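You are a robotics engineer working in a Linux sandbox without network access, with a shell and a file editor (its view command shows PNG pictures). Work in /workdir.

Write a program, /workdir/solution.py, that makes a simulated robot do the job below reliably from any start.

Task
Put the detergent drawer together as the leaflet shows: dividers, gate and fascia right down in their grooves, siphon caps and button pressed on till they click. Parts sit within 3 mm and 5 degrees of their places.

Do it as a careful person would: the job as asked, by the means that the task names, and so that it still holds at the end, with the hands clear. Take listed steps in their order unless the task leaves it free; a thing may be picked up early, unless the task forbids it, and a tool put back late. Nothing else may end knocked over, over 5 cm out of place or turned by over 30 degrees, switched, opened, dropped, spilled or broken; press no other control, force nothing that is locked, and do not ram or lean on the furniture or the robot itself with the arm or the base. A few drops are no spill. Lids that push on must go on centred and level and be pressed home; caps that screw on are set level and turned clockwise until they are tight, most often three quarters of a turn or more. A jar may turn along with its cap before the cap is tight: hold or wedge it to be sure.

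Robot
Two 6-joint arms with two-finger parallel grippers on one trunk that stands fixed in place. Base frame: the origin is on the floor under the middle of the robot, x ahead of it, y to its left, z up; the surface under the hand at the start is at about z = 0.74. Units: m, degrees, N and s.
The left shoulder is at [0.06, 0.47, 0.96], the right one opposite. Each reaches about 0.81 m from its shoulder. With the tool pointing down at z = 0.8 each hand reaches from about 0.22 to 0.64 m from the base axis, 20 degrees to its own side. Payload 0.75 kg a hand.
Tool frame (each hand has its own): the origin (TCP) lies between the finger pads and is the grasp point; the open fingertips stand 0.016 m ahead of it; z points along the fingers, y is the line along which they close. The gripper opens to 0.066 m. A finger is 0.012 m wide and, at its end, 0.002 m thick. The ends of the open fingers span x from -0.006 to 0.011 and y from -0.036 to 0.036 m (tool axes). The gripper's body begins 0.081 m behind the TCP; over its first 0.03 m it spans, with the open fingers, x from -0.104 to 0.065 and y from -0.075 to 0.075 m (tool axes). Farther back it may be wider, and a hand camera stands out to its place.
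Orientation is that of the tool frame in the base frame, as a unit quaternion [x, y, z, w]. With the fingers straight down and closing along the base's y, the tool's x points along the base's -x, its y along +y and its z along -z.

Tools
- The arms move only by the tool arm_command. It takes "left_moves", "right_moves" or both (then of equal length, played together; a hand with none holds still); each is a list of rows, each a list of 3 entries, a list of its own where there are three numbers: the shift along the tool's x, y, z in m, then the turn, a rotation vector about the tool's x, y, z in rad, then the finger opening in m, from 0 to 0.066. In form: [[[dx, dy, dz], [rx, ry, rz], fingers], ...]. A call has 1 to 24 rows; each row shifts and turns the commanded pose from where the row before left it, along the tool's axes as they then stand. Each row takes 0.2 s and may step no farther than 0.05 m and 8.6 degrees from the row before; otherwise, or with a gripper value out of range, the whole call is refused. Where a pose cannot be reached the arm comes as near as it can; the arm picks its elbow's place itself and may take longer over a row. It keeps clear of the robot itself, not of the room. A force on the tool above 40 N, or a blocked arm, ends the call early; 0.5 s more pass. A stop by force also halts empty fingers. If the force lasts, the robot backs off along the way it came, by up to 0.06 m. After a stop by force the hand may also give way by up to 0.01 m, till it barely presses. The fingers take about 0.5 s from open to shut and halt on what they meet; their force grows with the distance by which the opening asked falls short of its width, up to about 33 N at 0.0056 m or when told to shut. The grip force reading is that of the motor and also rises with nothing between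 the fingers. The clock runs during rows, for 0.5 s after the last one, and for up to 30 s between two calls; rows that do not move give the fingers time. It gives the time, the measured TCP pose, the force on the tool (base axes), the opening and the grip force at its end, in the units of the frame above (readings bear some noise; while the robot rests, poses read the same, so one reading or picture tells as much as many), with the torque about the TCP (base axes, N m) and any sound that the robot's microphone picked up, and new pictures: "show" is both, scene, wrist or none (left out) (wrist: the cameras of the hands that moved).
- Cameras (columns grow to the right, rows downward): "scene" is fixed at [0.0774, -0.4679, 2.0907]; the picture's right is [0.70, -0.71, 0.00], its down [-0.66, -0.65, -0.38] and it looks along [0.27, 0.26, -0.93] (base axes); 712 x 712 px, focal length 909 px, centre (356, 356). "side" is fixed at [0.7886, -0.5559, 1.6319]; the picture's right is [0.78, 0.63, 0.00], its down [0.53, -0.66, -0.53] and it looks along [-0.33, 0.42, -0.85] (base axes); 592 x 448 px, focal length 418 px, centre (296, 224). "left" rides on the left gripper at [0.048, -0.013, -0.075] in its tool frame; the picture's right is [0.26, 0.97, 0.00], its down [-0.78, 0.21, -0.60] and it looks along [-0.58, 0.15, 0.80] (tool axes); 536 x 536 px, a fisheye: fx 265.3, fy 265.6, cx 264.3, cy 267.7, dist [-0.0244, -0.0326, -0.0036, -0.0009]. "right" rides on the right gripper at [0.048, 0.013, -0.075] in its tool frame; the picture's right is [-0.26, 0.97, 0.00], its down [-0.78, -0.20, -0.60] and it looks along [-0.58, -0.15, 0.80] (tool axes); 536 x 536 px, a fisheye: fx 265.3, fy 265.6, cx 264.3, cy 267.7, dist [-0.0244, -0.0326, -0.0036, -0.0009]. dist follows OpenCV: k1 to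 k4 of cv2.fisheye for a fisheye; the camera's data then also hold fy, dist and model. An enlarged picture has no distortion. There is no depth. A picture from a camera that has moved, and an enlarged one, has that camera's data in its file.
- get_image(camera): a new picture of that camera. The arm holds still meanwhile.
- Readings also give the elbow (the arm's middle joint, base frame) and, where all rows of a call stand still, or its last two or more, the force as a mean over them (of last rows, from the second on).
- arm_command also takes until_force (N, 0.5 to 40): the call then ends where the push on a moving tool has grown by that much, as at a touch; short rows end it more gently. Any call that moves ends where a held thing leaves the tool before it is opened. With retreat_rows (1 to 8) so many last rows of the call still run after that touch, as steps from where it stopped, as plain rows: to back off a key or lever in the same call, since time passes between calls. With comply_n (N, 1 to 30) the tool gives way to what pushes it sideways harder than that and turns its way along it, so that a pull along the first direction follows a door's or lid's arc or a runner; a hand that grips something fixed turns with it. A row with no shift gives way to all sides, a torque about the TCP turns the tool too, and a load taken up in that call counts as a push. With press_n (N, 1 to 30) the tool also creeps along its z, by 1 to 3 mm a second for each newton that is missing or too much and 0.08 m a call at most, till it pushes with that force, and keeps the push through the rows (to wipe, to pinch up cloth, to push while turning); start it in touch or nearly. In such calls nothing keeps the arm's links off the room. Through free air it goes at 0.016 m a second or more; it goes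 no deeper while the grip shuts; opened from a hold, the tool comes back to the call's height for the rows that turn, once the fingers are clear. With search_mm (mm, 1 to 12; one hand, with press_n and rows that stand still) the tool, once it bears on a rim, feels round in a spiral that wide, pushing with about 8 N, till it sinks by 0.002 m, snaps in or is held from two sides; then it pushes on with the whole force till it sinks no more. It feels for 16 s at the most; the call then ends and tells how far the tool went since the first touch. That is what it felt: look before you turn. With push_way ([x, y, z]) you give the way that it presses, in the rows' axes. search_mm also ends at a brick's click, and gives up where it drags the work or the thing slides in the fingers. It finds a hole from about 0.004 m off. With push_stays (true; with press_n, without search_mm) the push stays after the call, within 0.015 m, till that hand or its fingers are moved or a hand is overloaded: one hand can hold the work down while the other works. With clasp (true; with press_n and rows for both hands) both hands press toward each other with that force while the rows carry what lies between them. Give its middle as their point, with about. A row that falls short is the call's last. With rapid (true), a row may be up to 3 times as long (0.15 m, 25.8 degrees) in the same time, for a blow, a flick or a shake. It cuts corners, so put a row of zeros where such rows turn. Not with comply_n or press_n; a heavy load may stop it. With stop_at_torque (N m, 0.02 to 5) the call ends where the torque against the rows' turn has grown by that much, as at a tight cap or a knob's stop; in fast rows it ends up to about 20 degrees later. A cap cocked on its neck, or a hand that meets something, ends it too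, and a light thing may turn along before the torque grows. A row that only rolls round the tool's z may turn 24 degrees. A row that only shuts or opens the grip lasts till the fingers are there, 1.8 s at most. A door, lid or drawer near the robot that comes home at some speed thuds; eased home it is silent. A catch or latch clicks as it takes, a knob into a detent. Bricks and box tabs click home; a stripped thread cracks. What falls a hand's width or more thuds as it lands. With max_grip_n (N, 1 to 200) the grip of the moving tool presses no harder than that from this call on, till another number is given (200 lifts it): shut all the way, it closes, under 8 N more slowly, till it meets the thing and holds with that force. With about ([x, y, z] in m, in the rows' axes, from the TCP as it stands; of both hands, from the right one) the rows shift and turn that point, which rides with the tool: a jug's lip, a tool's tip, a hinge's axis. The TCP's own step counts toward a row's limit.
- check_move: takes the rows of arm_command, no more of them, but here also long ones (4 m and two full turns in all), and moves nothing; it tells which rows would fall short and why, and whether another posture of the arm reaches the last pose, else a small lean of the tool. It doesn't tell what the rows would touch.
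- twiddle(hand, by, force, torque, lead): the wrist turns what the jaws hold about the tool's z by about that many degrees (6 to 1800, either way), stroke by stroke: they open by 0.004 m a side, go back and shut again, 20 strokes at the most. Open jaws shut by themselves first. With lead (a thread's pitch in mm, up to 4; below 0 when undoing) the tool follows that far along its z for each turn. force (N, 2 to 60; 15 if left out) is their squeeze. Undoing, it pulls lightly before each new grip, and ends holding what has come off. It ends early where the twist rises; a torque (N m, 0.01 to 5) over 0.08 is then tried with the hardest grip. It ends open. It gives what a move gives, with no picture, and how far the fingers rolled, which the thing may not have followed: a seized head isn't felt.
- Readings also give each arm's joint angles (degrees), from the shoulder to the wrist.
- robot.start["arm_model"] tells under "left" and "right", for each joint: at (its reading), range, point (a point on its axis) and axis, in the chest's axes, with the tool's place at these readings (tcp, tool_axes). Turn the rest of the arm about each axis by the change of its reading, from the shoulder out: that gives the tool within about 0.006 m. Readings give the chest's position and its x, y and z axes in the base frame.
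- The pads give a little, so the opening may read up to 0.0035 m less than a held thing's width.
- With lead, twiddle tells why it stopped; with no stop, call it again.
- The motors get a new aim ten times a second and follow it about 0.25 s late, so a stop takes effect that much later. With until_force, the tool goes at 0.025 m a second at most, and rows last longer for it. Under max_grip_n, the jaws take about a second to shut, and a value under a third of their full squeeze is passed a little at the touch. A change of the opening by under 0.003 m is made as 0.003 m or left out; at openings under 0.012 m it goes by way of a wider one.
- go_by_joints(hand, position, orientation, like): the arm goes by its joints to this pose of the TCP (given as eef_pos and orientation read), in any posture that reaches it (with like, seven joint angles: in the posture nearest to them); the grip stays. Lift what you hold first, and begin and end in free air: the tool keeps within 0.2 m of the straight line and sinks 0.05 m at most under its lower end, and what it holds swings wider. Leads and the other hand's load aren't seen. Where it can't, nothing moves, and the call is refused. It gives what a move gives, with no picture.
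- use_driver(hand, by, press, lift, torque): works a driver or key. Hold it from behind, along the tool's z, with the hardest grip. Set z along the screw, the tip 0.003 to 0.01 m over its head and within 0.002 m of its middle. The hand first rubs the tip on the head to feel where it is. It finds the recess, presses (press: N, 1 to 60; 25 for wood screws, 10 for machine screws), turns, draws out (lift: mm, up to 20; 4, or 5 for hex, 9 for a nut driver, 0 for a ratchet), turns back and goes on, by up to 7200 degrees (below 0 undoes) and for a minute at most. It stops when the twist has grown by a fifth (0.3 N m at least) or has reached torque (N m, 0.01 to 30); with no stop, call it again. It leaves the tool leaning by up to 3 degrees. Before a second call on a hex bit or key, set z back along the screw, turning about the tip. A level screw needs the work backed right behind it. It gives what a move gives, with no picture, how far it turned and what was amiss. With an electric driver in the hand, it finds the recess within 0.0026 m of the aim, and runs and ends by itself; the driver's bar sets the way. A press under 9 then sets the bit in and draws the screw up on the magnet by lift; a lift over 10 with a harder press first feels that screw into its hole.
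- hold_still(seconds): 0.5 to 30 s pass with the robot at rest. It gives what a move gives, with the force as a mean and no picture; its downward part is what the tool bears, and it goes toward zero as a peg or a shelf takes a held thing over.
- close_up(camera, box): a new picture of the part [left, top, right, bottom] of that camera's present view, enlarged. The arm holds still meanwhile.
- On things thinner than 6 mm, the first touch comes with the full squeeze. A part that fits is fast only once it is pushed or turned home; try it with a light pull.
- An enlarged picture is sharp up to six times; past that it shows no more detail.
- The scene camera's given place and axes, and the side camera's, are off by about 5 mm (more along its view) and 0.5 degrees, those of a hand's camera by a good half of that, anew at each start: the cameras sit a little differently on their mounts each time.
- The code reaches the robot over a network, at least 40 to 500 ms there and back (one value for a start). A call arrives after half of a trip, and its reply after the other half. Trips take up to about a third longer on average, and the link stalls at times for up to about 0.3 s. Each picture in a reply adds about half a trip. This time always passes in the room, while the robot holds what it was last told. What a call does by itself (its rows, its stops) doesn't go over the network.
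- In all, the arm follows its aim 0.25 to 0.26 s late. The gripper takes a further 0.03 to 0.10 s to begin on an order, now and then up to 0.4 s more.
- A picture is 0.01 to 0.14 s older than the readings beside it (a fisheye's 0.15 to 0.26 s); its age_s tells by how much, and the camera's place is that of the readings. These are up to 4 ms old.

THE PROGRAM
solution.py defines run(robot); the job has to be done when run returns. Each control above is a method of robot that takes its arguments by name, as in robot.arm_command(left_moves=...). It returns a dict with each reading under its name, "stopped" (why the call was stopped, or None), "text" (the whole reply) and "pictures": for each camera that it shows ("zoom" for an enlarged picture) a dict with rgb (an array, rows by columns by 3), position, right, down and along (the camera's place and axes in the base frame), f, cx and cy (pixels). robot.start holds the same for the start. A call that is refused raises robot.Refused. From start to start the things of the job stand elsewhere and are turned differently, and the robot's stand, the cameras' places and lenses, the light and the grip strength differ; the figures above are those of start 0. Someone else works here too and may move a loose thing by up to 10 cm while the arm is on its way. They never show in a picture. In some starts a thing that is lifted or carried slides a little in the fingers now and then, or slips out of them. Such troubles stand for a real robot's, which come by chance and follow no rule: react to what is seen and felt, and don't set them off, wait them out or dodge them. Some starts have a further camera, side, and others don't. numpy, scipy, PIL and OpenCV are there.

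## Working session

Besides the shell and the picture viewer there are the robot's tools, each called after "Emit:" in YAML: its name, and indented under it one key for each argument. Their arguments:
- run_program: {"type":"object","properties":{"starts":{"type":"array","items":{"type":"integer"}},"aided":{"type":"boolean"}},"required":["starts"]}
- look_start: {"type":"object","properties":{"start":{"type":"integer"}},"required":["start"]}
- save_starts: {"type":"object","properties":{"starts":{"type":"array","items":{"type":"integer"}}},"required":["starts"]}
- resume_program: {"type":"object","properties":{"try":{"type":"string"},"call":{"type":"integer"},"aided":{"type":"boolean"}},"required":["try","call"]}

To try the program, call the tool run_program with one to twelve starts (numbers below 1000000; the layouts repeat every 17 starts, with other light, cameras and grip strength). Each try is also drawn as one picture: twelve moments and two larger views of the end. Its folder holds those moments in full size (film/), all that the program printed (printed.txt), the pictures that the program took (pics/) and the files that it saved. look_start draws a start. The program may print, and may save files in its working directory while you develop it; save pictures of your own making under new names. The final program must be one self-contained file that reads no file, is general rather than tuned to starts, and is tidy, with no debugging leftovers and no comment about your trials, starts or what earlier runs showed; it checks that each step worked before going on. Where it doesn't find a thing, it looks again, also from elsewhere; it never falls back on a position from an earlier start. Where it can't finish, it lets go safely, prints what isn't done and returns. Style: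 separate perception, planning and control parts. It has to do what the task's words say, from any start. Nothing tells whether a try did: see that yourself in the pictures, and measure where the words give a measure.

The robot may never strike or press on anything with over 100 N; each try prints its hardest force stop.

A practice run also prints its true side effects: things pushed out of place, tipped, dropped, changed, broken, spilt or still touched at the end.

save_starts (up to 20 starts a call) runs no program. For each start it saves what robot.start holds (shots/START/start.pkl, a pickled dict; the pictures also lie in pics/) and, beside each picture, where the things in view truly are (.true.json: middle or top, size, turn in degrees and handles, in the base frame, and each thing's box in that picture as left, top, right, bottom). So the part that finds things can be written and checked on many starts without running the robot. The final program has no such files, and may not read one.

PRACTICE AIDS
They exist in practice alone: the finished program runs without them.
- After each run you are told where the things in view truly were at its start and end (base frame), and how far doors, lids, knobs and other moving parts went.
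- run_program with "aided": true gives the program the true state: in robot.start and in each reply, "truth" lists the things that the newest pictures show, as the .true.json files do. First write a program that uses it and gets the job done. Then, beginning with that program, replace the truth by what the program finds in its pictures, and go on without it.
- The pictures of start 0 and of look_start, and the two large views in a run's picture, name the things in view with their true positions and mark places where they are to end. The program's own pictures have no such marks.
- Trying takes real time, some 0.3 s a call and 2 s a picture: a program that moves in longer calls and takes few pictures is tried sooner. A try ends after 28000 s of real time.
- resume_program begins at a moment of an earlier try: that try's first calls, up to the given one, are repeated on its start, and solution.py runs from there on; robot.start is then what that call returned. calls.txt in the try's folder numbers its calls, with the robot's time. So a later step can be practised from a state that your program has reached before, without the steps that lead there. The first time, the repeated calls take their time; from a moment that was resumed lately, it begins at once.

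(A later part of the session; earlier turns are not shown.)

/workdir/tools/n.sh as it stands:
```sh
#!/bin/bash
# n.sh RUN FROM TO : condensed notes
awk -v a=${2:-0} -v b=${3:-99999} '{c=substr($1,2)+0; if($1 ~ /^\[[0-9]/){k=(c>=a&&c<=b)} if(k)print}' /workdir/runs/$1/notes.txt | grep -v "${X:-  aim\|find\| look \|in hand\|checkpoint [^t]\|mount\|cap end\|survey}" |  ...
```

Emit:
run_program:
  starts: [136,137,138,139,140,141,142,143]

```text
start 136: the program ran to its end; ended at 962 s after 464 calls; force stops 0; side effects: none; picture: runs/053_start136/film.png
truly, at the start (base frame, m): detergent drawer middle [0.49, -0.169, 0.764], turned 8.0 degrees; long divider middle [0.589, -0.429, 0.771], turned -89.0 degrees; short divider middle [0.52, 0.149, 0.771], turned -93.0 degrees; short divider middle [0.517, 0.084, 0.771], turned -93.0 degrees; liquid gate middle [0.408, 0.121, 0.776], turned -93.0 degrees; softener cover middle [0.509, -0.43, 0.759], turned -89.0 degrees; drawer fascia middle [0.473, 0.219, 0.784], turned -93.0 degrees; siphon cap middle [0.454, -0.34, 0.757], turned 35.0 degrees; siphon cap middle [0.428, -0.386, 0.757], turned -33.0 degrees; release button middle [0.367, -0.494, 0.748], turned -157.0 degrees; divider board middle [0.47, 0.156, 0.75], turned -93.0 degrees
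truly, at the end (base frame, m): detergent drawer middle [0.426, -0.115, 0.764], turned -92.0 degrees; long divider middle [0.426, -0.116, 0.766], turned -92.0 degrees; short divider middle [0.453, -0.155, 0.766], turned -92.0 degrees; short divider middle [0.456, -0.08, 0.766], turned -91.0 degrees; liquid gate middle [0.398, -0.104, 0.771], turned -92.0 degrees; softener cover middle [0.453, -0.154, 0.792], turned -92.0 degrees; drawer fascia middle [0.431, 0.002, 0.775], turned -92.0 degrees; siphon cap middle [0.454, -0.117, 0.766], turned -11.0 degrees; siphon cap middle [0.452, -0.191, 0.766], turned 10.0 degrees; release button middle [0.395, -0.213, 0.785], turned -92.0 degrees
The drawer is put together.

start 137: the program ran to its end; ended at 1351 s after 719 calls; force stops 0; side effects: none; picture: runs/053_start137/film.png
truly, at the start (base frame, m): detergent drawer middle [0.469, -0.045, 0.764], turned 58.0 degrees; long divider middle [0.574, -0.352, 0.771], turned -99.0 degrees; short divider middle [0.55, 0.217, 0.771], turned -88.0 degrees; short divider middle [0.553, 0.152, 0.771], turned -88.0 degrees; liquid gate middle [0.442, 0.18, 0.776], turned -88.0 degrees; softener cover middle [0.495, -0.339, 0.759], turned -99.0 degrees; drawer fascia middle [0.498, 0.283, 0.784], turned -88.0 degrees; siphon cap middle [0.372, -0.262, 0.754], turned 176.0 degrees; siphon cap middle [0.386, -0.297, 0.757], turned 26.0 degrees; release button middle [0.355, -0.371, 0.754], turned -66.0 degrees; divider board middle [0.5, 0.22, 0.75], turned -88.0 degrees; siphon board middle [0.49, -0.338, 0.751], turned -99.0 degrees; drawer leaflet middle [0.783, -0.132, 0.873], turned -87.0 degrees; yellow t-shirt middle [0.725, 0.464, 0.775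], its own corners (two of the hem, then the upper outer ends) [[0.73, 0.544, 0.742], [0.748, 0.468, 0.741], [0.627, 0.447, 0.741], [0.798, 0.524, 0.743]], the middle of its top edge [0.672, 0.372, 0.742], 17% lying open
truly, at the end (base frame, m): detergent drawer middle [0.401, -0.059, 0.764], turned -92.0 degrees; long divider middle [0.401, -0.059, 0.766], turned -92.0 degrees; short divider middle [0.428, -0.098, 0.766], turned 88.0 degrees; short divider middle [0.43, -0.024, 0.766], turned 88.0 degrees; liquid gate middle [0.373, -0.048, 0.771], turned -91.0 degrees; softener cover middle [0.428, -0.098, 0.792], turned 88.0 degrees; drawer fascia middle [0.405, 0.059, 0.775], turned -92.0 degrees; siphon cap middle [0.427, -0.135, 0.766], turned 175.0 degrees; siphon cap middle [0.429, -0.061, 0.766], turned -48.0 degrees; release button middle [0.37, -0.157, 0.785], turned 88.0 degrees
the button does not enter its guide
The drawer is put together.

start 138: the program ran to its end; ended at 1044 s after 495 calls; force stops 0; side effects: none; picture: runs/053_start138/film.png
truly, at the start (base frame, m): detergent drawer middle [0.501, -0.12, 0.764], turned -17.0 degrees; long divider middle [0.59, -0.431, 0.771], turned -93.0 degrees; short divider middle [0.519, 0.165, 0.771], turned -95.0 degrees; short divider middle [0.513, 0.1, 0.771], turned -95.0 degrees; liquid gate middle [0.406, 0.142, 0.776], turned -95.0 degrees; softener cover middle [0.528, -0.368, 0.759], turned -92.0 degrees; drawer fascia middle [0.511, 0.263, 0.784], turned -96.0 degrees; siphon cap middle [0.389, -0.355, 0.757], turned -49.0 degrees; siphon cap middle [0.303, -0.442, 0.748], turned 12.0 degrees; release button middle [0.401, -0.491, 0.757], turned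 -175.0 degrees; divider board middle [0.47, 0.175, 0.75], turned -95.0 degrees
truly, at the end (base frame, m): detergent drawer middle [0.456, -0.093, 0.764], turned 1.0 degrees; long divider middle [0.456, -0.093, 0.766], turned 2.0 degrees; short divider middle [0.419, -0.066, 0.766], turned 1.0 degrees; short divider middle [0.493, -0.064, 0.766], turned 1.0 degrees; liquid gate middle [0.447, -0.122, 0.771], turned 2.0 degrees; softener cover middle [0.494, -0.064, 0.792], turned 1.0 degrees; drawer fascia middle [0.33, -0.097, 0.775], turned -179.0 degrees; siphon cap middle [0.456, -0.065, 0.766], turned 105.0 degrees; siphon cap middle [0.53, -0.063, 0.766], turned -138.0 degrees; release button middle [0.556, -0.118, 0.785], turned 1.0 degrees
The drawer is put together.

start 139: the program ran to its end; ended at 1546 s after 636 calls; force stops 0; side effects: none; picture: runs/053_start139/film.png
truly, at the start (base frame, m): detergent drawer middle [0.459, -0.142, 0.764], turned 178.0 degrees; long divider middle [0.556, -0.439, 0.771], turned -91.0 degrees; short divider middle [0.535, 0.117, 0.771], turned -90.0 degrees; short divider middle [0.535, 0.052, 0.771], turned -90.0 degrees; liquid gate middle [0.425, 0.084, 0.776], turned -90.0 degrees; softener cover middle [0.476, -0.437, 0.759], turned -91.0 degrees; drawer fascia middle [0.556, 0.274, 0.775], turned 97.0 degrees; siphon cap middle [0.356, -0.342, 0.757], turned -94.0 degrees; siphon cap middle [0.366, -0.424, 0.757], turned -126.0 degrees; release button middle [0.445, -0.557, 0.757], turned -63.0 degrees; divider board middle [0.485, 0.122, 0.75], turned -90.0 degrees; siphon board middle [0.471, -0.437, 0.751], turned -91.0 degrees; drawer leaflet middle [0.734, -0.198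, 0.873], turned -90.0 degrees
truly, at the end (base frame, m): detergent drawer middle [0.471, -0.1, 0.764], turned -1.0 degrees; long divider middle [0.471, -0.1, 0.766], turned -1.0 degrees; short divider middle [0.435, -0.071, 0.766], turned 179.0 degrees; short divider middle [0.509, -0.072, 0.766], turned 179.0 degrees; liquid gate middle [0.46, -0.128, 0.771], turned 180.0 degrees; softener cover middle [0.509, -0.072, 0.792], turned 180.0 degrees; drawer fascia middle [0.353, -0.099, 0.775], turned -1.0 degrees; siphon cap middle [0.546, -0.073, 0.766], turned 76.0 degrees; siphon cap middle [0.472, -0.072, 0.766], turned 146.0 degrees; release button middle [0.57, -0.129, 0.785], turned -1.0 degrees
the right arm was stopped: out of reach
the right arm was stopped: out of reach
the right arm was stopped: out of reach
the cap is not where it was
The drawer is put together.

start 140: the program ran to its end; ended at 1030 s after 497 calls; force stops 0; side effects: none; picture: runs/053_start140/film.png
truly, at the start (base frame, m): detergent drawer middle [0.476, -0.039, 0.764], turned -138.0 degrees; long divider middle [0.491, -0.379, 0.771], turned -85.0 degrees; short divider middle [0.48, 0.217, 0.771], turned -92.0 degrees; short divider middle [0.478, 0.152, 0.771], turned -92.0 degrees; liquid gate middle [0.369, 0.187, 0.776], turned -92.0 degrees; softener cover middle [0.415, -0.382, 0.759], turned -102.0 degrees; drawer fascia middle [0.454, 0.334, 0.784], turned 98.0 degrees; siphon cap middle [0.357, -0.227, 0.757], turned -162.0 degrees; siphon cap middle [0.313, -0.299, 0.757], turned -99.0 degrees; release button middle [0.329, -0.45, 0.757], turned 147.0 degrees; divider board middle [0.43, 0.223, 0.75], turned -92.0 degrees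; siphon board middle [0.418, -0.33, 0.751], turned -86.0 degrees; drawer leaflet middle [0.721, -0.141, 0.873], turned -89.0 degrees
truly, at the end (base frame, m): detergent drawer middle [0.397, -0.038, 0.764], turned -89.0 degrees; long divider middle [0.397, -0.038, 0.766], turned -89.0 degrees; short divider middle [0.425, -0.001, 0.766], turned -89.0 degrees; short divider middle [0.426, -0.075, 0.766], turned -89.0 degrees; liquid gate middle [0.368, -0.028, 0.771], turned 91.0 degrees; softener cover middle [0.426, -0.075, 0.792], turned 91.0 degrees; drawer fascia middle [0.394, 0.087, 0.775], turned 91.0 degrees; siphon cap middle [0.426, -0.113, 0.766], turned -18.0 degrees; siphon cap middle [0.425, -0.039, 0.766], turned -6.0 degrees; release button middle [0.371, -0.138, 0.785], turned -89.0 degrees
The drawer is put together.

start 141: the program ran to its end; ended at 1194 s after 533 calls; force stops 0; side effects: none; picture: runs/053_start141/film.png
truly, at the start (base frame, m): detergent drawer middle [0.503, -0.089, 0.764], turned -156.0 degrees; long divider middle [0.603, -0.345, 0.771], turned -77.0 degrees; short divider middle [0.591, 0.164, 0.771], turned -84.0 degrees; short divider middle [0.598, 0.099, 0.771], turned -84.0 degrees; liquid gate middle [0.485, 0.119, 0.776], turned -84.0 degrees; softener cover middle [0.555, -0.44, 0.759], turned 91.0 degrees; drawer fascia middle [0.467, 0.327, 0.749], turned -99.0 degrees; siphon cap middle [0.401, -0.344, 0.757], turned 22.0 degrees; siphon cap middle [0.431, -0.419, 0.757], turned 25.0 degrees; release button middle [0.478, -0.517, 0.748], turned 4.0 degrees; siphon board middle [0.52, -0.363, 0.751], turned -77.0 degrees
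truly, at the end (base frame, m): detergent drawer middle [0.504, -0.053, 0.764], turned 1.0 degrees; long divider middle [0.504, -0.053, 0.766], turned 1.0 degrees; short divider middle [0.467, -0.025, 0.766], turned -179.0 degrees; short divider middle [0.541, -0.024, 0.766], turned -179.0 degrees; liquid gate middle [0.494, -0.082, 0.771], turned -180.0 degrees; softener cover middle [0.542, -0.025, 0.792], turned -179.0 degrees; drawer fascia middle [0.386, -0.054, 0.775], turned 1.0 degrees; siphon cap middle [0.504, -0.025, 0.766], turned 84.0 degrees; siphon cap middle [0.578, -0.024, 0.766], turned 99.0 degrees; release button middle [0.603, -0.08, 0.785], turned 1.0 degrees
The drawer is put together.

start 142: the program ran to its end; ended at 1123 s after 505 calls; force stops 0; side effects: none; picture: runs/053_start142/film.png
truly, at the start (base frame, m): detergent drawer middle [0.455, -0.014, 0.764], turned -157.0 degrees; long divider middle [0.522, -0.376, 0.771], turned 84.0 degrees; short divider middle [0.533, 0.214, 0.771], turned -90.0 degrees; short divider middle [0.533, 0.149, 0.771], turned -90.0 degrees; liquid gate middle [0.423, 0.182, 0.776], turned -90.0 degrees; softener cover middle [0.472, -0.315, 0.759], turned -100.0 degrees; drawer fascia middle [0.508, 0.248, 0.784], turned 95.0 degrees; siphon cap middle [0.376, -0.264, 0.757], turned -16.0 degrees; siphon cap middle [0.4, -0.333, 0.757], turned -97.0 degrees; release button middle [0.382, -0.403, 0.757], turned -134.0 degrees; divider board middle [0.483, 0.219, 0.75], turned -90.0 degrees; siphon board middle [0.467, -0.314, 0.751], turned -100.0 degrees
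truly, at the end (base frame, m): detergent drawer middle [0.499, -0.055, 0.764], turned -39.0 degrees; long divider middle [0.499, -0.055, 0.766], turned -39.0 degrees; short divider middle [0.546, -0.057, 0.766], turned -39.0 degrees; short divider middle [0.489, -0.01, 0.766], turned -39.0 degrees; liquid gate middle [0.474, -0.07, 0.771], turned 142.0 degrees; softener cover middle [0.547, -0.057, 0.792], turned -39.0 degrees; drawer fascia middle [0.407, 0.019, 0.775], turned -39.0 degrees; siphon cap middle [0.517, -0.033, 0.766], turned -5.0 degrees; siphon cap middle [0.575, -0.08, 0.766], turned 42.0 degrees; release button middle [0.559, -0.138, 0.785], turned -39.0 degrees
The drawer is put together.

start 143: the program ran to its end; ended at 1027 s after 520 calls; force stops 0; side effects: none; picture: runs/053_start143/film.png
truly, at the start (base frame, m): detergent drawer middle [0.451, -0.022, 0.764], turned 8.0 degrees; long divider middle [0.583, -0.301, 0.771], turned -86.0 degrees; short divider middle [0.516, 0.27, 0.771], turned -78.0 degrees; short divider middle [0.529, 0.206, 0.771], turned -78.0 degrees; liquid gate middle [0.415, 0.215, 0.776], turned -78.0 degrees; softener cover middle [0.513, -0.195, 0.759], turned 88.0 degrees; drawer fascia middle [0.453, 0.326, 0.784], turned -78.0 degrees; siphon cap middle [0.366, -0.212, 0.755], turned -173.0 degrees; siphon cap middle [0.403, -0.278, 0.757], turned 19.0 degrees; release button middle [0.407, -0.35, 0.757], turned 91.0 degrees; divider board middle [0.466, 0.264, 0.75], turned -78.0 degrees; siphon board middle [0.498, -0.307, 0.751], turned -86.0 degrees
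truly, at the end (base frame, m): detergent drawer middle [0.486, -0.013, 0.764], turned -74.0 degrees; long divider middle [0.487, -0.013, 0.766], turned -74.0 degrees; short divider middle [0.524, -0.042, 0.766], turned -74.0 degrees; short divider middle [0.504, 0.029, 0.766], turned 106.0 degrees; liquid gate middle [0.457, -0.011, 0.771], turned -75.0 degrees; softener cover middle [0.524, -0.042, 0.792], turned 106.0 degrees; drawer fascia middle [0.455, 0.1, 0.775], turned -74.0 degrees; siphon cap middle [0.534, -0.078, 0.766], turned 7.0 degrees; siphon cap middle [0.514, -0.007, 0.766], turned 3.0 degrees; release button middle [0.486, -0.116, 0.785], turned -74.0 degrees
The drawer is put together.
```

```bash
cd /workdir && for r in 138 140; do echo == $r; grep "find fascia\|own \|strays" runs/053_start$r/notes.txt | head; a=$(grep "next fascia" runs/053_start$r/notes.txt | head -1 | sed 's/^\[\([0-9]*\) .*/\1/'); X="  aim\|checkpoint [^t]\|mount\|cap end\|find [^f]\|survey\|in hand" W=200 tools/n.sh 053_start$r $a 9999 | head -48; done
```

```text
== 138
[20 18s] find fascia 0.47 [0.51 0.27 0.79] [-0.  0.  1.]
[51 105s] down 0.0005
[99 216s] down 0.0005
[150 343s] down 0.001829931743273172
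[189 432s] down 0.0005
[241 527s] down 0.00329594845173109
[294 615s] down 0.00728549211541607
[359 750s] down 0.0005
[397 831s] down 0.0025
[466 986s] down 0.0005
[415 867s] look 120 [ 0.08 -0.12 0.2 0.04 0.08 -0. ] drawe:0.77 divid:0.68 cover:0.56 butto:0.65
[415 867s] off seat button 0.65 [0.09 0.17 0.78] 0.792
[415 867s] next fascia None -inf best -1.6
[415 867s] station [ 0.45 -0.1 ] 0 -2.2 -2.2
[419 883s] look 121 [-0.82 0.36 -0.11 -0.05 -0.09 0.14] drawe:0.73 divid:0.80 cover:0.68 gate:0.55 butto:0.34 long :0.44 short:0.15
[419 883s] slide to [ 0.45 -0.1 ] 0.427 19
[419 883s] take drawer right -3.75 lean 15.0 [-70.22 56.5 45. ] 0.003 0.013
[422 889s] look 122 [-0.19 -0.26 -0.22 -0.03 0.07 -0.05] drawe:0.63 divid:0.67 cover:0.61 long :0.52 short:0.20
[424 893s] look 123 [ 0.43 0.19 -0.54 -0.07 0.14 0.15] drawe:0.66 divid:0.48 cover:0.58 long :0.58
[428 901s] gripped [-0.34 0.37 0.38] 0.002
[435 919s] look 124 [-1.65 0.89 1.21 0.12 -0.07 0.64] drawe:0.76 sipho:0.56 cover:0.72 gate:0.47 butto:0.56 long :0.43 short:0.07
[435 919s] slid to [ 0.45 -0.1 ] 0.700
[435 919s] next fascia -2.4 -2.4 best -1.6
[439 936s] look 125 [ 0.71 -0.18 0.59 0.13 -0. 0.17] drawe:0.73 divid:0.76 cover:0.65 fasci:0.55
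[439 936s] take fascia left -3.76 lean 18.0 [-6. 5.03 69.97] 0.012 0.013
[443 943s] look 126 [ 0.02 -0.14 0.18 0.11 0.06 0.2 ] divid:0.80 fasci:0.48
[445 946s] look 127 [ 0.28 -0.33 -0.12 0.02 -0.05 -0.01] divid:0.84 fasci:0.50
[447 949s] gripped [ 0.07 -0.48 0.61] 0.011
[450 952s] look 128 [-0.43 -0.06 0.44 -0.02 -0.13 0.04] drawe:0.85 divid:0.83 fasci:0.45
[455 970s] look 129 [ 0.43 0.17 -2.98 -0.15 -0.09 -0.01] drawe:0.48 cover:0.47 gate:0.50 long :0.37 fasci:0.57 short:0.16
[455 970s] rel [-8.67 2.9 25.89 -6.57 2.26 38.43] 25.4
[455 970s] try 1 [ 0. -63. 0.] False
[458 974s] look 130 [-0.06 -0.03 1.08 -0.24 0.07 -0.04] drawe:0.67 cover:0.67 gate:0.60 long :0.43 fasci:0.57 short:0.22
[458 974s] rel [-7.51 -5.51 0.13 -6.69 -5.92 10.14] 11.1
[463 982s] look 131 [-0.16 0.1 0.48 0.11 0.23 -0.02] drawe:0.64 cover:0.63 gate:0.67 long :0.44 fasci:0.56 short:0.19
[463 982s] rel [-2.93 -3.86 1.96 -1.74 -4.15 10.48] 0.8
[466 986s] look 132 [ 0.09 -0.01 -0.36 -0.1 0.11 -0.02] drawe:0.61 cover:0.62 gate:0.76 long :0.44 fasci:0.60 short:0.23
[466 986s] rel [ -1.6 1.29 -10.84 -0.2 1.13 -4.53] 12.1
[466 986s] down 0.000
[469 992s] look 133 [ 0.3 0.12 -0.76 0.13 -0.16 0.08] drawe:0.54 cover:0.42 gate:0.51 long :0.40 fasci:0.59
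[469 992s] rel [ -1.01 0.33 -46.2 0.68 0.28 -43.28] 49.1
[472 998s] look 134 [ 0.06 -0.03 -0.12 -0.24 0.01 -0.13] drawe:0.56 divid:0.65 cover:0.56 gate:0.75 long :0.42 fasci:0.57
[472 998s] off seat fascia 0.57 [-0.14 -0.58 1.61] 2.833
[477 1016s] heights [33.59 38.83 20.52 7.17 -3.34 -3.71]
[477 1016s] look 135 [-0.02 -0.01 0.8 -0.19 0.11 -0.01] drawe:0.60 cover:0.73 gate:0.69 long :0.37 fasci:0.68 short:0.34
[477 1016s] off seat fascia 0.68 [-1.29 0.28 4.89] 6.258
[479 1021s] look 136 [ 0.02 -0.12 -0.43 -0.26 -0.06 -0.02] drawe:0.63 cover:0.70 gate:0.73 long :0.38 fasci:0.63
[481 1027s] pressed 6 0.0 [ 0.83 0.71 -8.67] [0.64 0.44 7.41] proud 0.5
[485 1032s] look 137 [-0.01 0.1 0.47 0.1 0.06 -0. ] drawe:0.59 cover:0.71 gate:0.68 long :0.38 fasci:0.69 short:0.34
[485 1032s] off seat fascia 0.69 [-1.27 -0.3 2.07] 2.594
== 140
[19 19s] find fascia 0.42 [0.45 0.33 0.78] [ 0. -0.  1.]
[19 19s] strays fascia [-2.46 -3.38 -3.66 -3.93 -4.13 -4.31 -4.42 -4.55 -4.64 -4.74]
[19 19s] find fascia 0.0 [-0.    0.    0.04] [0. 0. 1.]
[19 19s] own 0.43 0.0
[42 92s] down 0.0005
[94 210s] down 0.0005
[142 323s] down 0.0005
[173 391s] down 0.0005
[225 492s] down 0.004061726827693346
[260 562s] set down at [ 0.57 -0.23  0.75] [1. 0. 0.]
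[424 893s] look 119 [-0.01 0.22 0.4 0.07 0.03 0. ] drawe:0.59 sipho:0.68 cover:0.72 gate:0.58 butto:0.57 long :0.33
[424 893s] off seat button 0.57 [ 0.17 -0.17 0.41] 0.431
[424 893s] next fascia -1.8 -1.7 best -1.4
[428 908s] look 120 [-1.05 -0.92 0.23 0.13 -0.01 0.21] divid:0.64 fasci:0.51
[428 908s] take fascia left -1.93 lean 16.0 [-6. 5.03 69.97] 0.012 0.013
[431 913s] look 121 [ 0.35 0.74 -0.38 0.35 -0.1 -0.03] divid:0.57 fasci:0.44
[433 916s] look 122 [ 0.18 -0.43 -0.02 -0.2 -0.12 -0.01] divid:0.63 fasci:0.43
[435 919s] gripped [-0.05 -0.43 0.28] 0.011
[438 922s] look 123 [-0.18 -0.18 -0.27 -0.16 0.02 0.02] divid:0.63 fasci:0.43
[441 927s] look 124 [ 0.77 -0.14 0.09 -0.24 0.03 -0.01] drawe:0.66 divid:0.73 cover:0.59 gate:0.58 long :0.24 fasci:0.57 short:0.08
[441 927s] rel [-4.2 -5.28 30.71 -2.35 -5.73 41.1 ] 29.2
[441 927s] try 1 [ 0. -63. 0.] False
[444 932s] look 125 [ 0.02 -0.2 0.07 -0.02 0.13 0.03] drawe:0.68 divid:0.73 cover:0.57 gate:0.62 long :0.26 fasci:0.58 short:0.04
[444 932s] rel [-6.18 -6.08 6.64 -5.07 -6.42 15.85] 1.9
[449 940s] look 126 [-0.19 -0.19 -0.18 -0. -0.01 0.02] drawe:0.65 divid:0.72 cover:0.53 gate:0.60 long :0.27 fasci:0.57 short:0.04
[449 940s] rel [-3.31 -4.12 2.97 -1.89 -4.44 11.86] 0.9
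[452 944s] look 127 [ 0.42 0.1 -0.07 0.01 -0.11 -0.03] drawe:0.58 divid:0.74 cover:0.54 gate:0.62 long :0.31 fasci:0.55 short:0.03
[452 944s] rel [ 0.84 4.22 -12.67 1.52 3.9 -3.72] 7.9
[457 960s] look 128 [-0.16 0.15 -0.05 -0.4 0.11 -0.46] drawe:0.67 sipho:0.47 divid:0.75 cover:0.78 gate:0.53 butto:0.59 long :0.31 fasci:0.33
[459 960s] look 129 [ 0.01 0.12 -0.87 -0.08 0.05 0.03] drawe:0.62 divid:0.67 cover:0.69 gate:0.53 long :0.36 fasci:0.42 short:0.31
[460 960s] look 130 [ 0.37 -1.04 -0.63 -0.26 -0.09 0.08] drawe:0.62 cover:0.69 gate:0.53 long :0.36 fasci:0.42
[460 960s] watched [-0.52 0.22 0.89 -0.06 0.41 -0.2 ] [ 17. 12. 10. 5. 3. 2. -5. -14. -20. -24. -30. -34.]
[460 960s] rel [-6.67 5.93 29.99 -4.88 6.38 40.51] 23.6
[460 960s] try 2 [ 0. 63. 0.] True
[463 968s] look 131 [-0.06 0.04 0.58 -0.21 0.09 0.01] drawe:0.65 divid:0.69 cover:0.64 gate:0.65 long :0.43 fasci:0.45 short:0.30
[464 968s] look 132 [-0.05 0.38 0.52 0.12 0.03 0.11] drawe:0.65 cover:0.64 gate:0.65 long :0.43 fasci:0.45
[464 968s] watched [-0.05 0.21 1.18 0.06 -0.16 -0.04] [ 18. 14. 13. 2. -0. -7. -15. -20. -22. -27. -30. -37.]
[464 968s] rel [-6.34 5.17 4.58 -5.24 5.5 13.71] 4.3
[475 990s] look 133 [-0.07 0.01 -0.28 0.07 0. 0.05] drawe:0.63 divid:0.69 cover:0.63 gate:0.62 long :0.36 fasci:0.44 short:0.22
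[476 990s] look 134 [ 0.97 -0.47 -0.55 -0.06 0. -0.09] drawe:0.63 cover:0.63 gate:0.62 long :0.36 fasci:0.44
[476 990s] watched [-0.47 0.07 0.49 0.24 -0.06 0.01] [ 24. 20. 19. 6. 4. 4. 2. -17. -23. -27. -31. -33.]
[476 990s] rel [-2.75 3.4 2.8 -1.73 3.71 11.51] 1.1
[479 997s] look 135 [ 0.31 -0.1 0.29 -0.05 -0.06 -0.05] drawe:0.61 divid:0.71 cover:0.58 gate:0.65 long :0.30 fasci:0.40 short:0.14
[480 997s] look 136 [ 0.45 -0.03 0.22 0.02 -0.05 -0.07] drawe:0.61 cover:0.58 gate:0.65 long :0.30 fasci:0.40
[480 997s] watched [-0.25 0.16 1.07 0.28 0.16 -0.08] [ 14. 9. 6. -7. -9. -17. -18. -19. -24. -26. -29. -35.]
[480 997s] rel [ 0.43 -1.85 -10.51 0.99 -1.55 -1.83] 7.0
[480 997s] down 0.000
[483 1004s] look 137 [ 0.82 -0.03 0.32 -0.13 -0.14 -0.01] drawe:0.64 divid:0.73 cover:0.39 gate:0.71 long :0.40 fasci:0.64 short:0.07
[483 1004s] rel [ -2.02 -1.71 -49.98 -1.93 -1.68 -47.3 ] 58.3
[488 1019s] look 138 [ 0.44 -0.09 -1.07 -0.26 0.17 0.15] drawe:0.59 divid:0.64 cover:0.58 gate:0.65 long :0.33 fasci:0.60 short:0.05
[488 1019s] off seat fascia 0.6 [-0.28 -0.17 1.07] 1.853
```

```bash
cd /workdir && wc -l src/*.py && cat src/25_shapes.py
```

```text
    10 src/00_head.py
    50 src/05_dev.py
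   135 src/10_geometry.py
    72 src/20_kinematics.py
   180 src/25_shapes.py
   124 src/27_gripper.py
   407 src/30_edges.py
    64 src/35_calibration.py
   107 src/40_cameras.py
   532 src/45_survey.py
   269 src/47_world.py
   249 src/50_planning.py
   469 src/55_stations.py
   161 src/60_arm.py
   470 src/70_job.py
  3299 total
# ======================================================================================
# The things of the job (millimetres, origin under the middle of each)
# ======================================================================================

TABLE = 0.74
BOARD = 9 * MM


def solids(tone, *pieces):
    return [Solid(corners, tone) for corners in pieces]


def groove(place, foot, top):
    """Two ribs with a flared mouth; place maps (across, out from the wall, z) to the thing."""
    levels = [(foot, 1.75), (top - 3, 1.75), (top, 3.1)]
    return [[place(side * across, out, z) for z, inner in levels for across in (inner, 4.3) for out in (0, 4)]
            for side in (-1, 1)]


def drawer_shape():
    pieces = [box((-115, 115), (-58, 58), (0, 4))]
    for s in (-1, 1):
        pieces += [box((-115, 115), (55 * s, 58 * s), (4, 48)), box((112 * s, 115 * s), (-55, 55), (4, 48)),
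                   box((-115, -112), (58 * s, 63 * s), (0, 44)) + box((-114.2, -112.8), (58 * s, 61 * s), (48,)),
                   box((99 + 4.25 * s, 99 + 8 * s), (-38, -18), (4, 44)),
                   box((94.75, 103.25), (-28 + 6.3 * s, -28 + 10 * s), (4, 44))]
        pieces += groove(lambda across, out, z: (s * (112 - out), across, z), 4, 48)
    for x, s in GROOVES:
        pieces += groove(lambda across, out, z: (x + across, s * (55 - out), z), 4, 48)
    for x in POSTS:
        pieces += [lathe([(4, 6), (4, 32.8), (2.8, 34)], x, 28), lathe([(7, 4), (7, 6)], x, 28)]
    return solids("white", *pieces)


def long_divider_shape():
    pieces = [box((-111.5, 111.5), (-1.5, 1.5), (0, 44))]
    for x, s in GROOVES:
        pieces += groove(lambda across, out, z: (x + across, s * (1.5 + out), z), 0, 44)
    return solids("white", *pieces)


def fascia_shape():
    """The slab with its finger recess lies at x < 0, the channels for the drawer at x > 0."""
    arc = np.linspace(0, np.pi / 2, 5)

    def rounded(ends, xs):
        return [(x, s * (69 + 6 * np.cos(a)), 35 + t * (29 + 6 * np.sin(a)))
                for x in xs for s in ends for t in (-1, 1) for a in arc]

    front = (-12, -4)
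    pieces = [rounded((-1, 1), (-4, 0)), box(front, (-42, 42), (0, 14)), box(front, (-42, 42), (36, 70)),
              box((0, 2.8), (-50, 50), (48, 51))]
    for s in (-1, 1):
        pieces += [rounded((s,), front) + box(front, (42 * s,), (0, 70)),
                   box((0, 7), (63.3 * s, 67 * s), (0, 47)), box((3.5, 7), (58.4 * s, 63.3 * s), (0, 47))]
    return solids("white", *pieces)


def cover_shape():
    skirts = [box((12 * s, 64 * s), (23.5 * t, 25 * t), (0, 6)) for s in (-1, 1) for t in (-1, 1)]
    return (solids("blue", box((-75, 75), (-29, 29), (6, 8.3)), box((-20, 20), (-2.8, 2.8), (8.3, 21)), *skirts)
            + solids("hole", *(lathe([(12, 8), (12, 8.35)], x) for x in (-55, 55))))


def button_shape():
    arc = np.linspace(0, np.pi / 2, 4)
    octant = [(6 + 2 * np.cos(a) * np.cos(b), 9 + 2 * np.sin(a) * np.cos(b), 5 + 2 * np.sin(b)) for a in arc for b in arc]
    head = [np.multiply(point, signs) + (0, 0, 19) for point in octant for signs in box(*[(-1, 1)] * 3)]
    stem = box((-4, 4), (-6, 6), (1.5, 12)) + box((-2.8, 2.8), (-4.8, 4.8), (0,))
    return solids("orange", head, stem, *(box((x - 0.8, x + 0.8), (-7.6, 7.6), (26, 26.5)) for x in (-4, 0, 4)))


def divider_board_shape():
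    rails = [box((x + 1.9 * s, x + 7.9 * s), (y - 20, y + 20), (9, 20)) for x, y in RAILS for s in (-1, 1)]
    rails += [box(xs, (-30, 30), (9, 20)) for xs in ((-60, -51), (-82, -73))]
    return solids("wood", box((-110, 110), (-120, 120), (0, 9))) + solids("peg", *rails)


def siphon_board_shape():
    holders = [box((x - 20, x + 20), (85 + 1.9 * s, 85 + 7.9 * s), (9, 20)) for x in (-75, 75) for s in (-1, 1)]
    holders += [lathe([(3.8, 9), (3.8, 19)], x, -70, 12) for x in (-70, 0)] + [box((55, 85), (-85, -55), (9, 22))]
    return solids("wood", box((-125, 125), (-120, 120), (0, 9))) + solids("peg", *holders)


GROOVES = ((-36, 1), (38, 1), (-10, -1))
POSTS = (1, 75)
RAILS = ((5, 50), (70, 50), (38, -60))
HOLDERS = {"button": ("siphon board", [(70, -70, 10)]),
           **dict.fromkeys(("short divider", "gate"), ("divider board", [(x, y, 9) for x, y in RAILS]))}


class Kind:
    """A shape, the ways it can rest, and the turns about z that leave it the same."""

    def __init__(self, shape, rests=(), turns=1, stands=True):
        self.solids, self.tone, self.turns = shape, shape[0].tone, turns
        self.corners = np.concatenate([solid.corners for solid in shape])
        self.corners = self.corners[ConvexHull(self.corners).vertices]
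        self.centre = (self.corners.min(0) + self.corners.max(0)) / 2
        self.radius = norm(self.corners - self.centre, axis=1).max()
        extents = np.ptp(self.corners, axis=0)
        self.thin, self.long = 1.0 * (extents < 0.3 * np.median(extents)), np.eye(3)[extents.argmax()]
        self.top = self.corners[self.corners[:, 2] > self.corners[:, 2].max() - 1e-4].mean(0)
        random, sizes = np.random.default_rng(0), np.array([solid.radius ** 2 for solid in shape])
        pieces = [shape[k].corners for k in random.choice(len(shape), 500, p=sizes / sizes.sum())]
        self.skin = np.vstack([self.corners] + [random.dirichlet([1.5 / len(piece)] * len(piece)) @ piece for piece in pieces])
        self.rests = [np.eye(3)] + [rot(axis, 90) for axis in rests]
        self.steady = self.rests[0 if stands else 1:]
        self.flips = [np.eye(4)] + [turned(np.eye(4), rot(axis, 180), self.centre) for axis in (X, Y, Z) if rests]
        self.twins = np.array([pose(rotation=rot(Z, 360 * k / turns)) for k in range(turns)])

    def resting(self, R, x, y, floor):
        """The pose, turned by R, with the middle over (x, y) and the lowest corner on the floor."""
        middle = R @ self.centre
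        return pose((x - middle[0], y - middle[1], floor - (self.corners @ R[2]).min()), R)


KINDS = {
    "leaflet": Kind(solids("white", box((-210, 210), (-96, -95), (0,)) + box((-210, 210), (52, 53), (265,)))),
    "drawer": Kind(drawer_shape()),
    "divider board": Kind(divider_board_shape()),
    "siphon board": Kind(siphon_board_shape()),
    "cover": Kind(cover_shape(), (), 2),
    "gate": Kind(solids("blue", box((-26.5, 26.5), (-1.5, 1.5), (0, 40)), box((-11, 11), (-1.5, 1.5), (40, 54))),
                 (X,), 2, stands=False),
    "cap": Kind(solids("green", lathe([(8, 0), (8, 38.5), (6.5, 40)]))
                + solids("hole", lathe([(4.5, -0.05), (4.5, 0.5)])), (Y,), 24),
    "button": Kind(button_shape(), (Y, X), 2, stands=False),
    "fascia": Kind(fascia_shape(), (Y, -Y)),
    "long divider": Kind(long_divider_shape(), (X, -X)),
    "short divider": Kind(solids("grey", box((-26.5, 26.5), (-1.5, 1.5), (0, 44))), (X,), 2, stands=False),
}
FURNITURE = ("drawer", "siphon board", "divider board", "leaflet")


class Approach:
    """How a part comes at its guide (drawer's axes).

    A plate has hardly any play, so it comes tilted: its low corner enters with room to spare,
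    and a slanting descent by depth takes that corner home before the other one enters. With a
    twist, the part's lower edge shears along the drawer's rim and squares the two up.
    """

    def __init__(self, depth, low=(0, 0), tilt=0.0, twist=0.0, aside=(0, 0), slant=(0, 0), play=(0.7, 0.7)):
        self.depth, self.play, self.tilt, self.twist = depth * MM, np.array(play) * MM, tilt, twist
        self.low, self.aside, self.way = np.r_[low, 0] * MM, np.r_[aside, 0] * MM, unit(np.r_[slant, -1.0])

    def start(self, T):
        """The part's pose as its low corner reaches the guide; T is that of a straight descent."""
        R = rot(Z, self.twist) @ rot(unit(np.cross(Z, self.low)), self.tilt)
        return shifted(turned(T, R, T[:3, 3] + self.low), self.aside)


class Step:
    """One step of the leaflet: a part, its seat in the drawer, and the approaches to choose from.

    entry is how high over its seat the part meets its guide, release how high it may be let go.
    """

    def __init__(self, name, seat, yaw, entry, release, approaches, clicks=False):
        self.name, self.seat, self.clicks = name, flat_pose(*np.array(seat) * MM, yaw), clicks
        self.entry, self.release, self.rests_at, self.approaches = entry * MM, release * MM, 0.002 * clicks, approaches
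        self.thing, self.goal, self.tries, self.done = None, None, 0, False


def leaflet_steps():
    def across(name, x, side):
        return Step(name, (x, 28.25 * side, 4), 90, 44, 30, [
            Approach(7.5, (0, 26.5 * end), 5, 0, (0, -2.5 * end), (0, 0.8 * end), (0.6, 1.1)) for end in (-1, 1)])

    return [Step("long divider", (0, 0, 4), 0, 44, 30, [
                Approach(9.5, (111.5, 0), 1.6, aside=(-2.3, 0), slant=(0.65, 0), play=(1.2, 0.75))]),
            across("short divider", -36, 1), across("short divider", 38, 1), across("gate", -10, -1),
            Step("cap", (1, 28, 6), 0, 28, 19, [Approach(6)], clicks=True),
            Step("cap", (75, 28, 6), 0, 28, 19, [Approach(6)], clicks=True),
            Step("cover", (38, 28.25, 42), 0, 6, 2, [Approach(4, (60, 0), play=(1.0, 1.1))]),
            Step("button", (99, -28, 32), 0, 12, 5, [Approach(5)], clicks=True),
            Step("fascia", (-115.25, 0, 0), 0, 48, 30, [
                Approach(13, (0, 63 * end), 4, 0.5 * end, (-1.9, 2.3 * end), (0.5, -0.52 * end), (0.5, 0.8))
                for end in (-1, 1)])]
```

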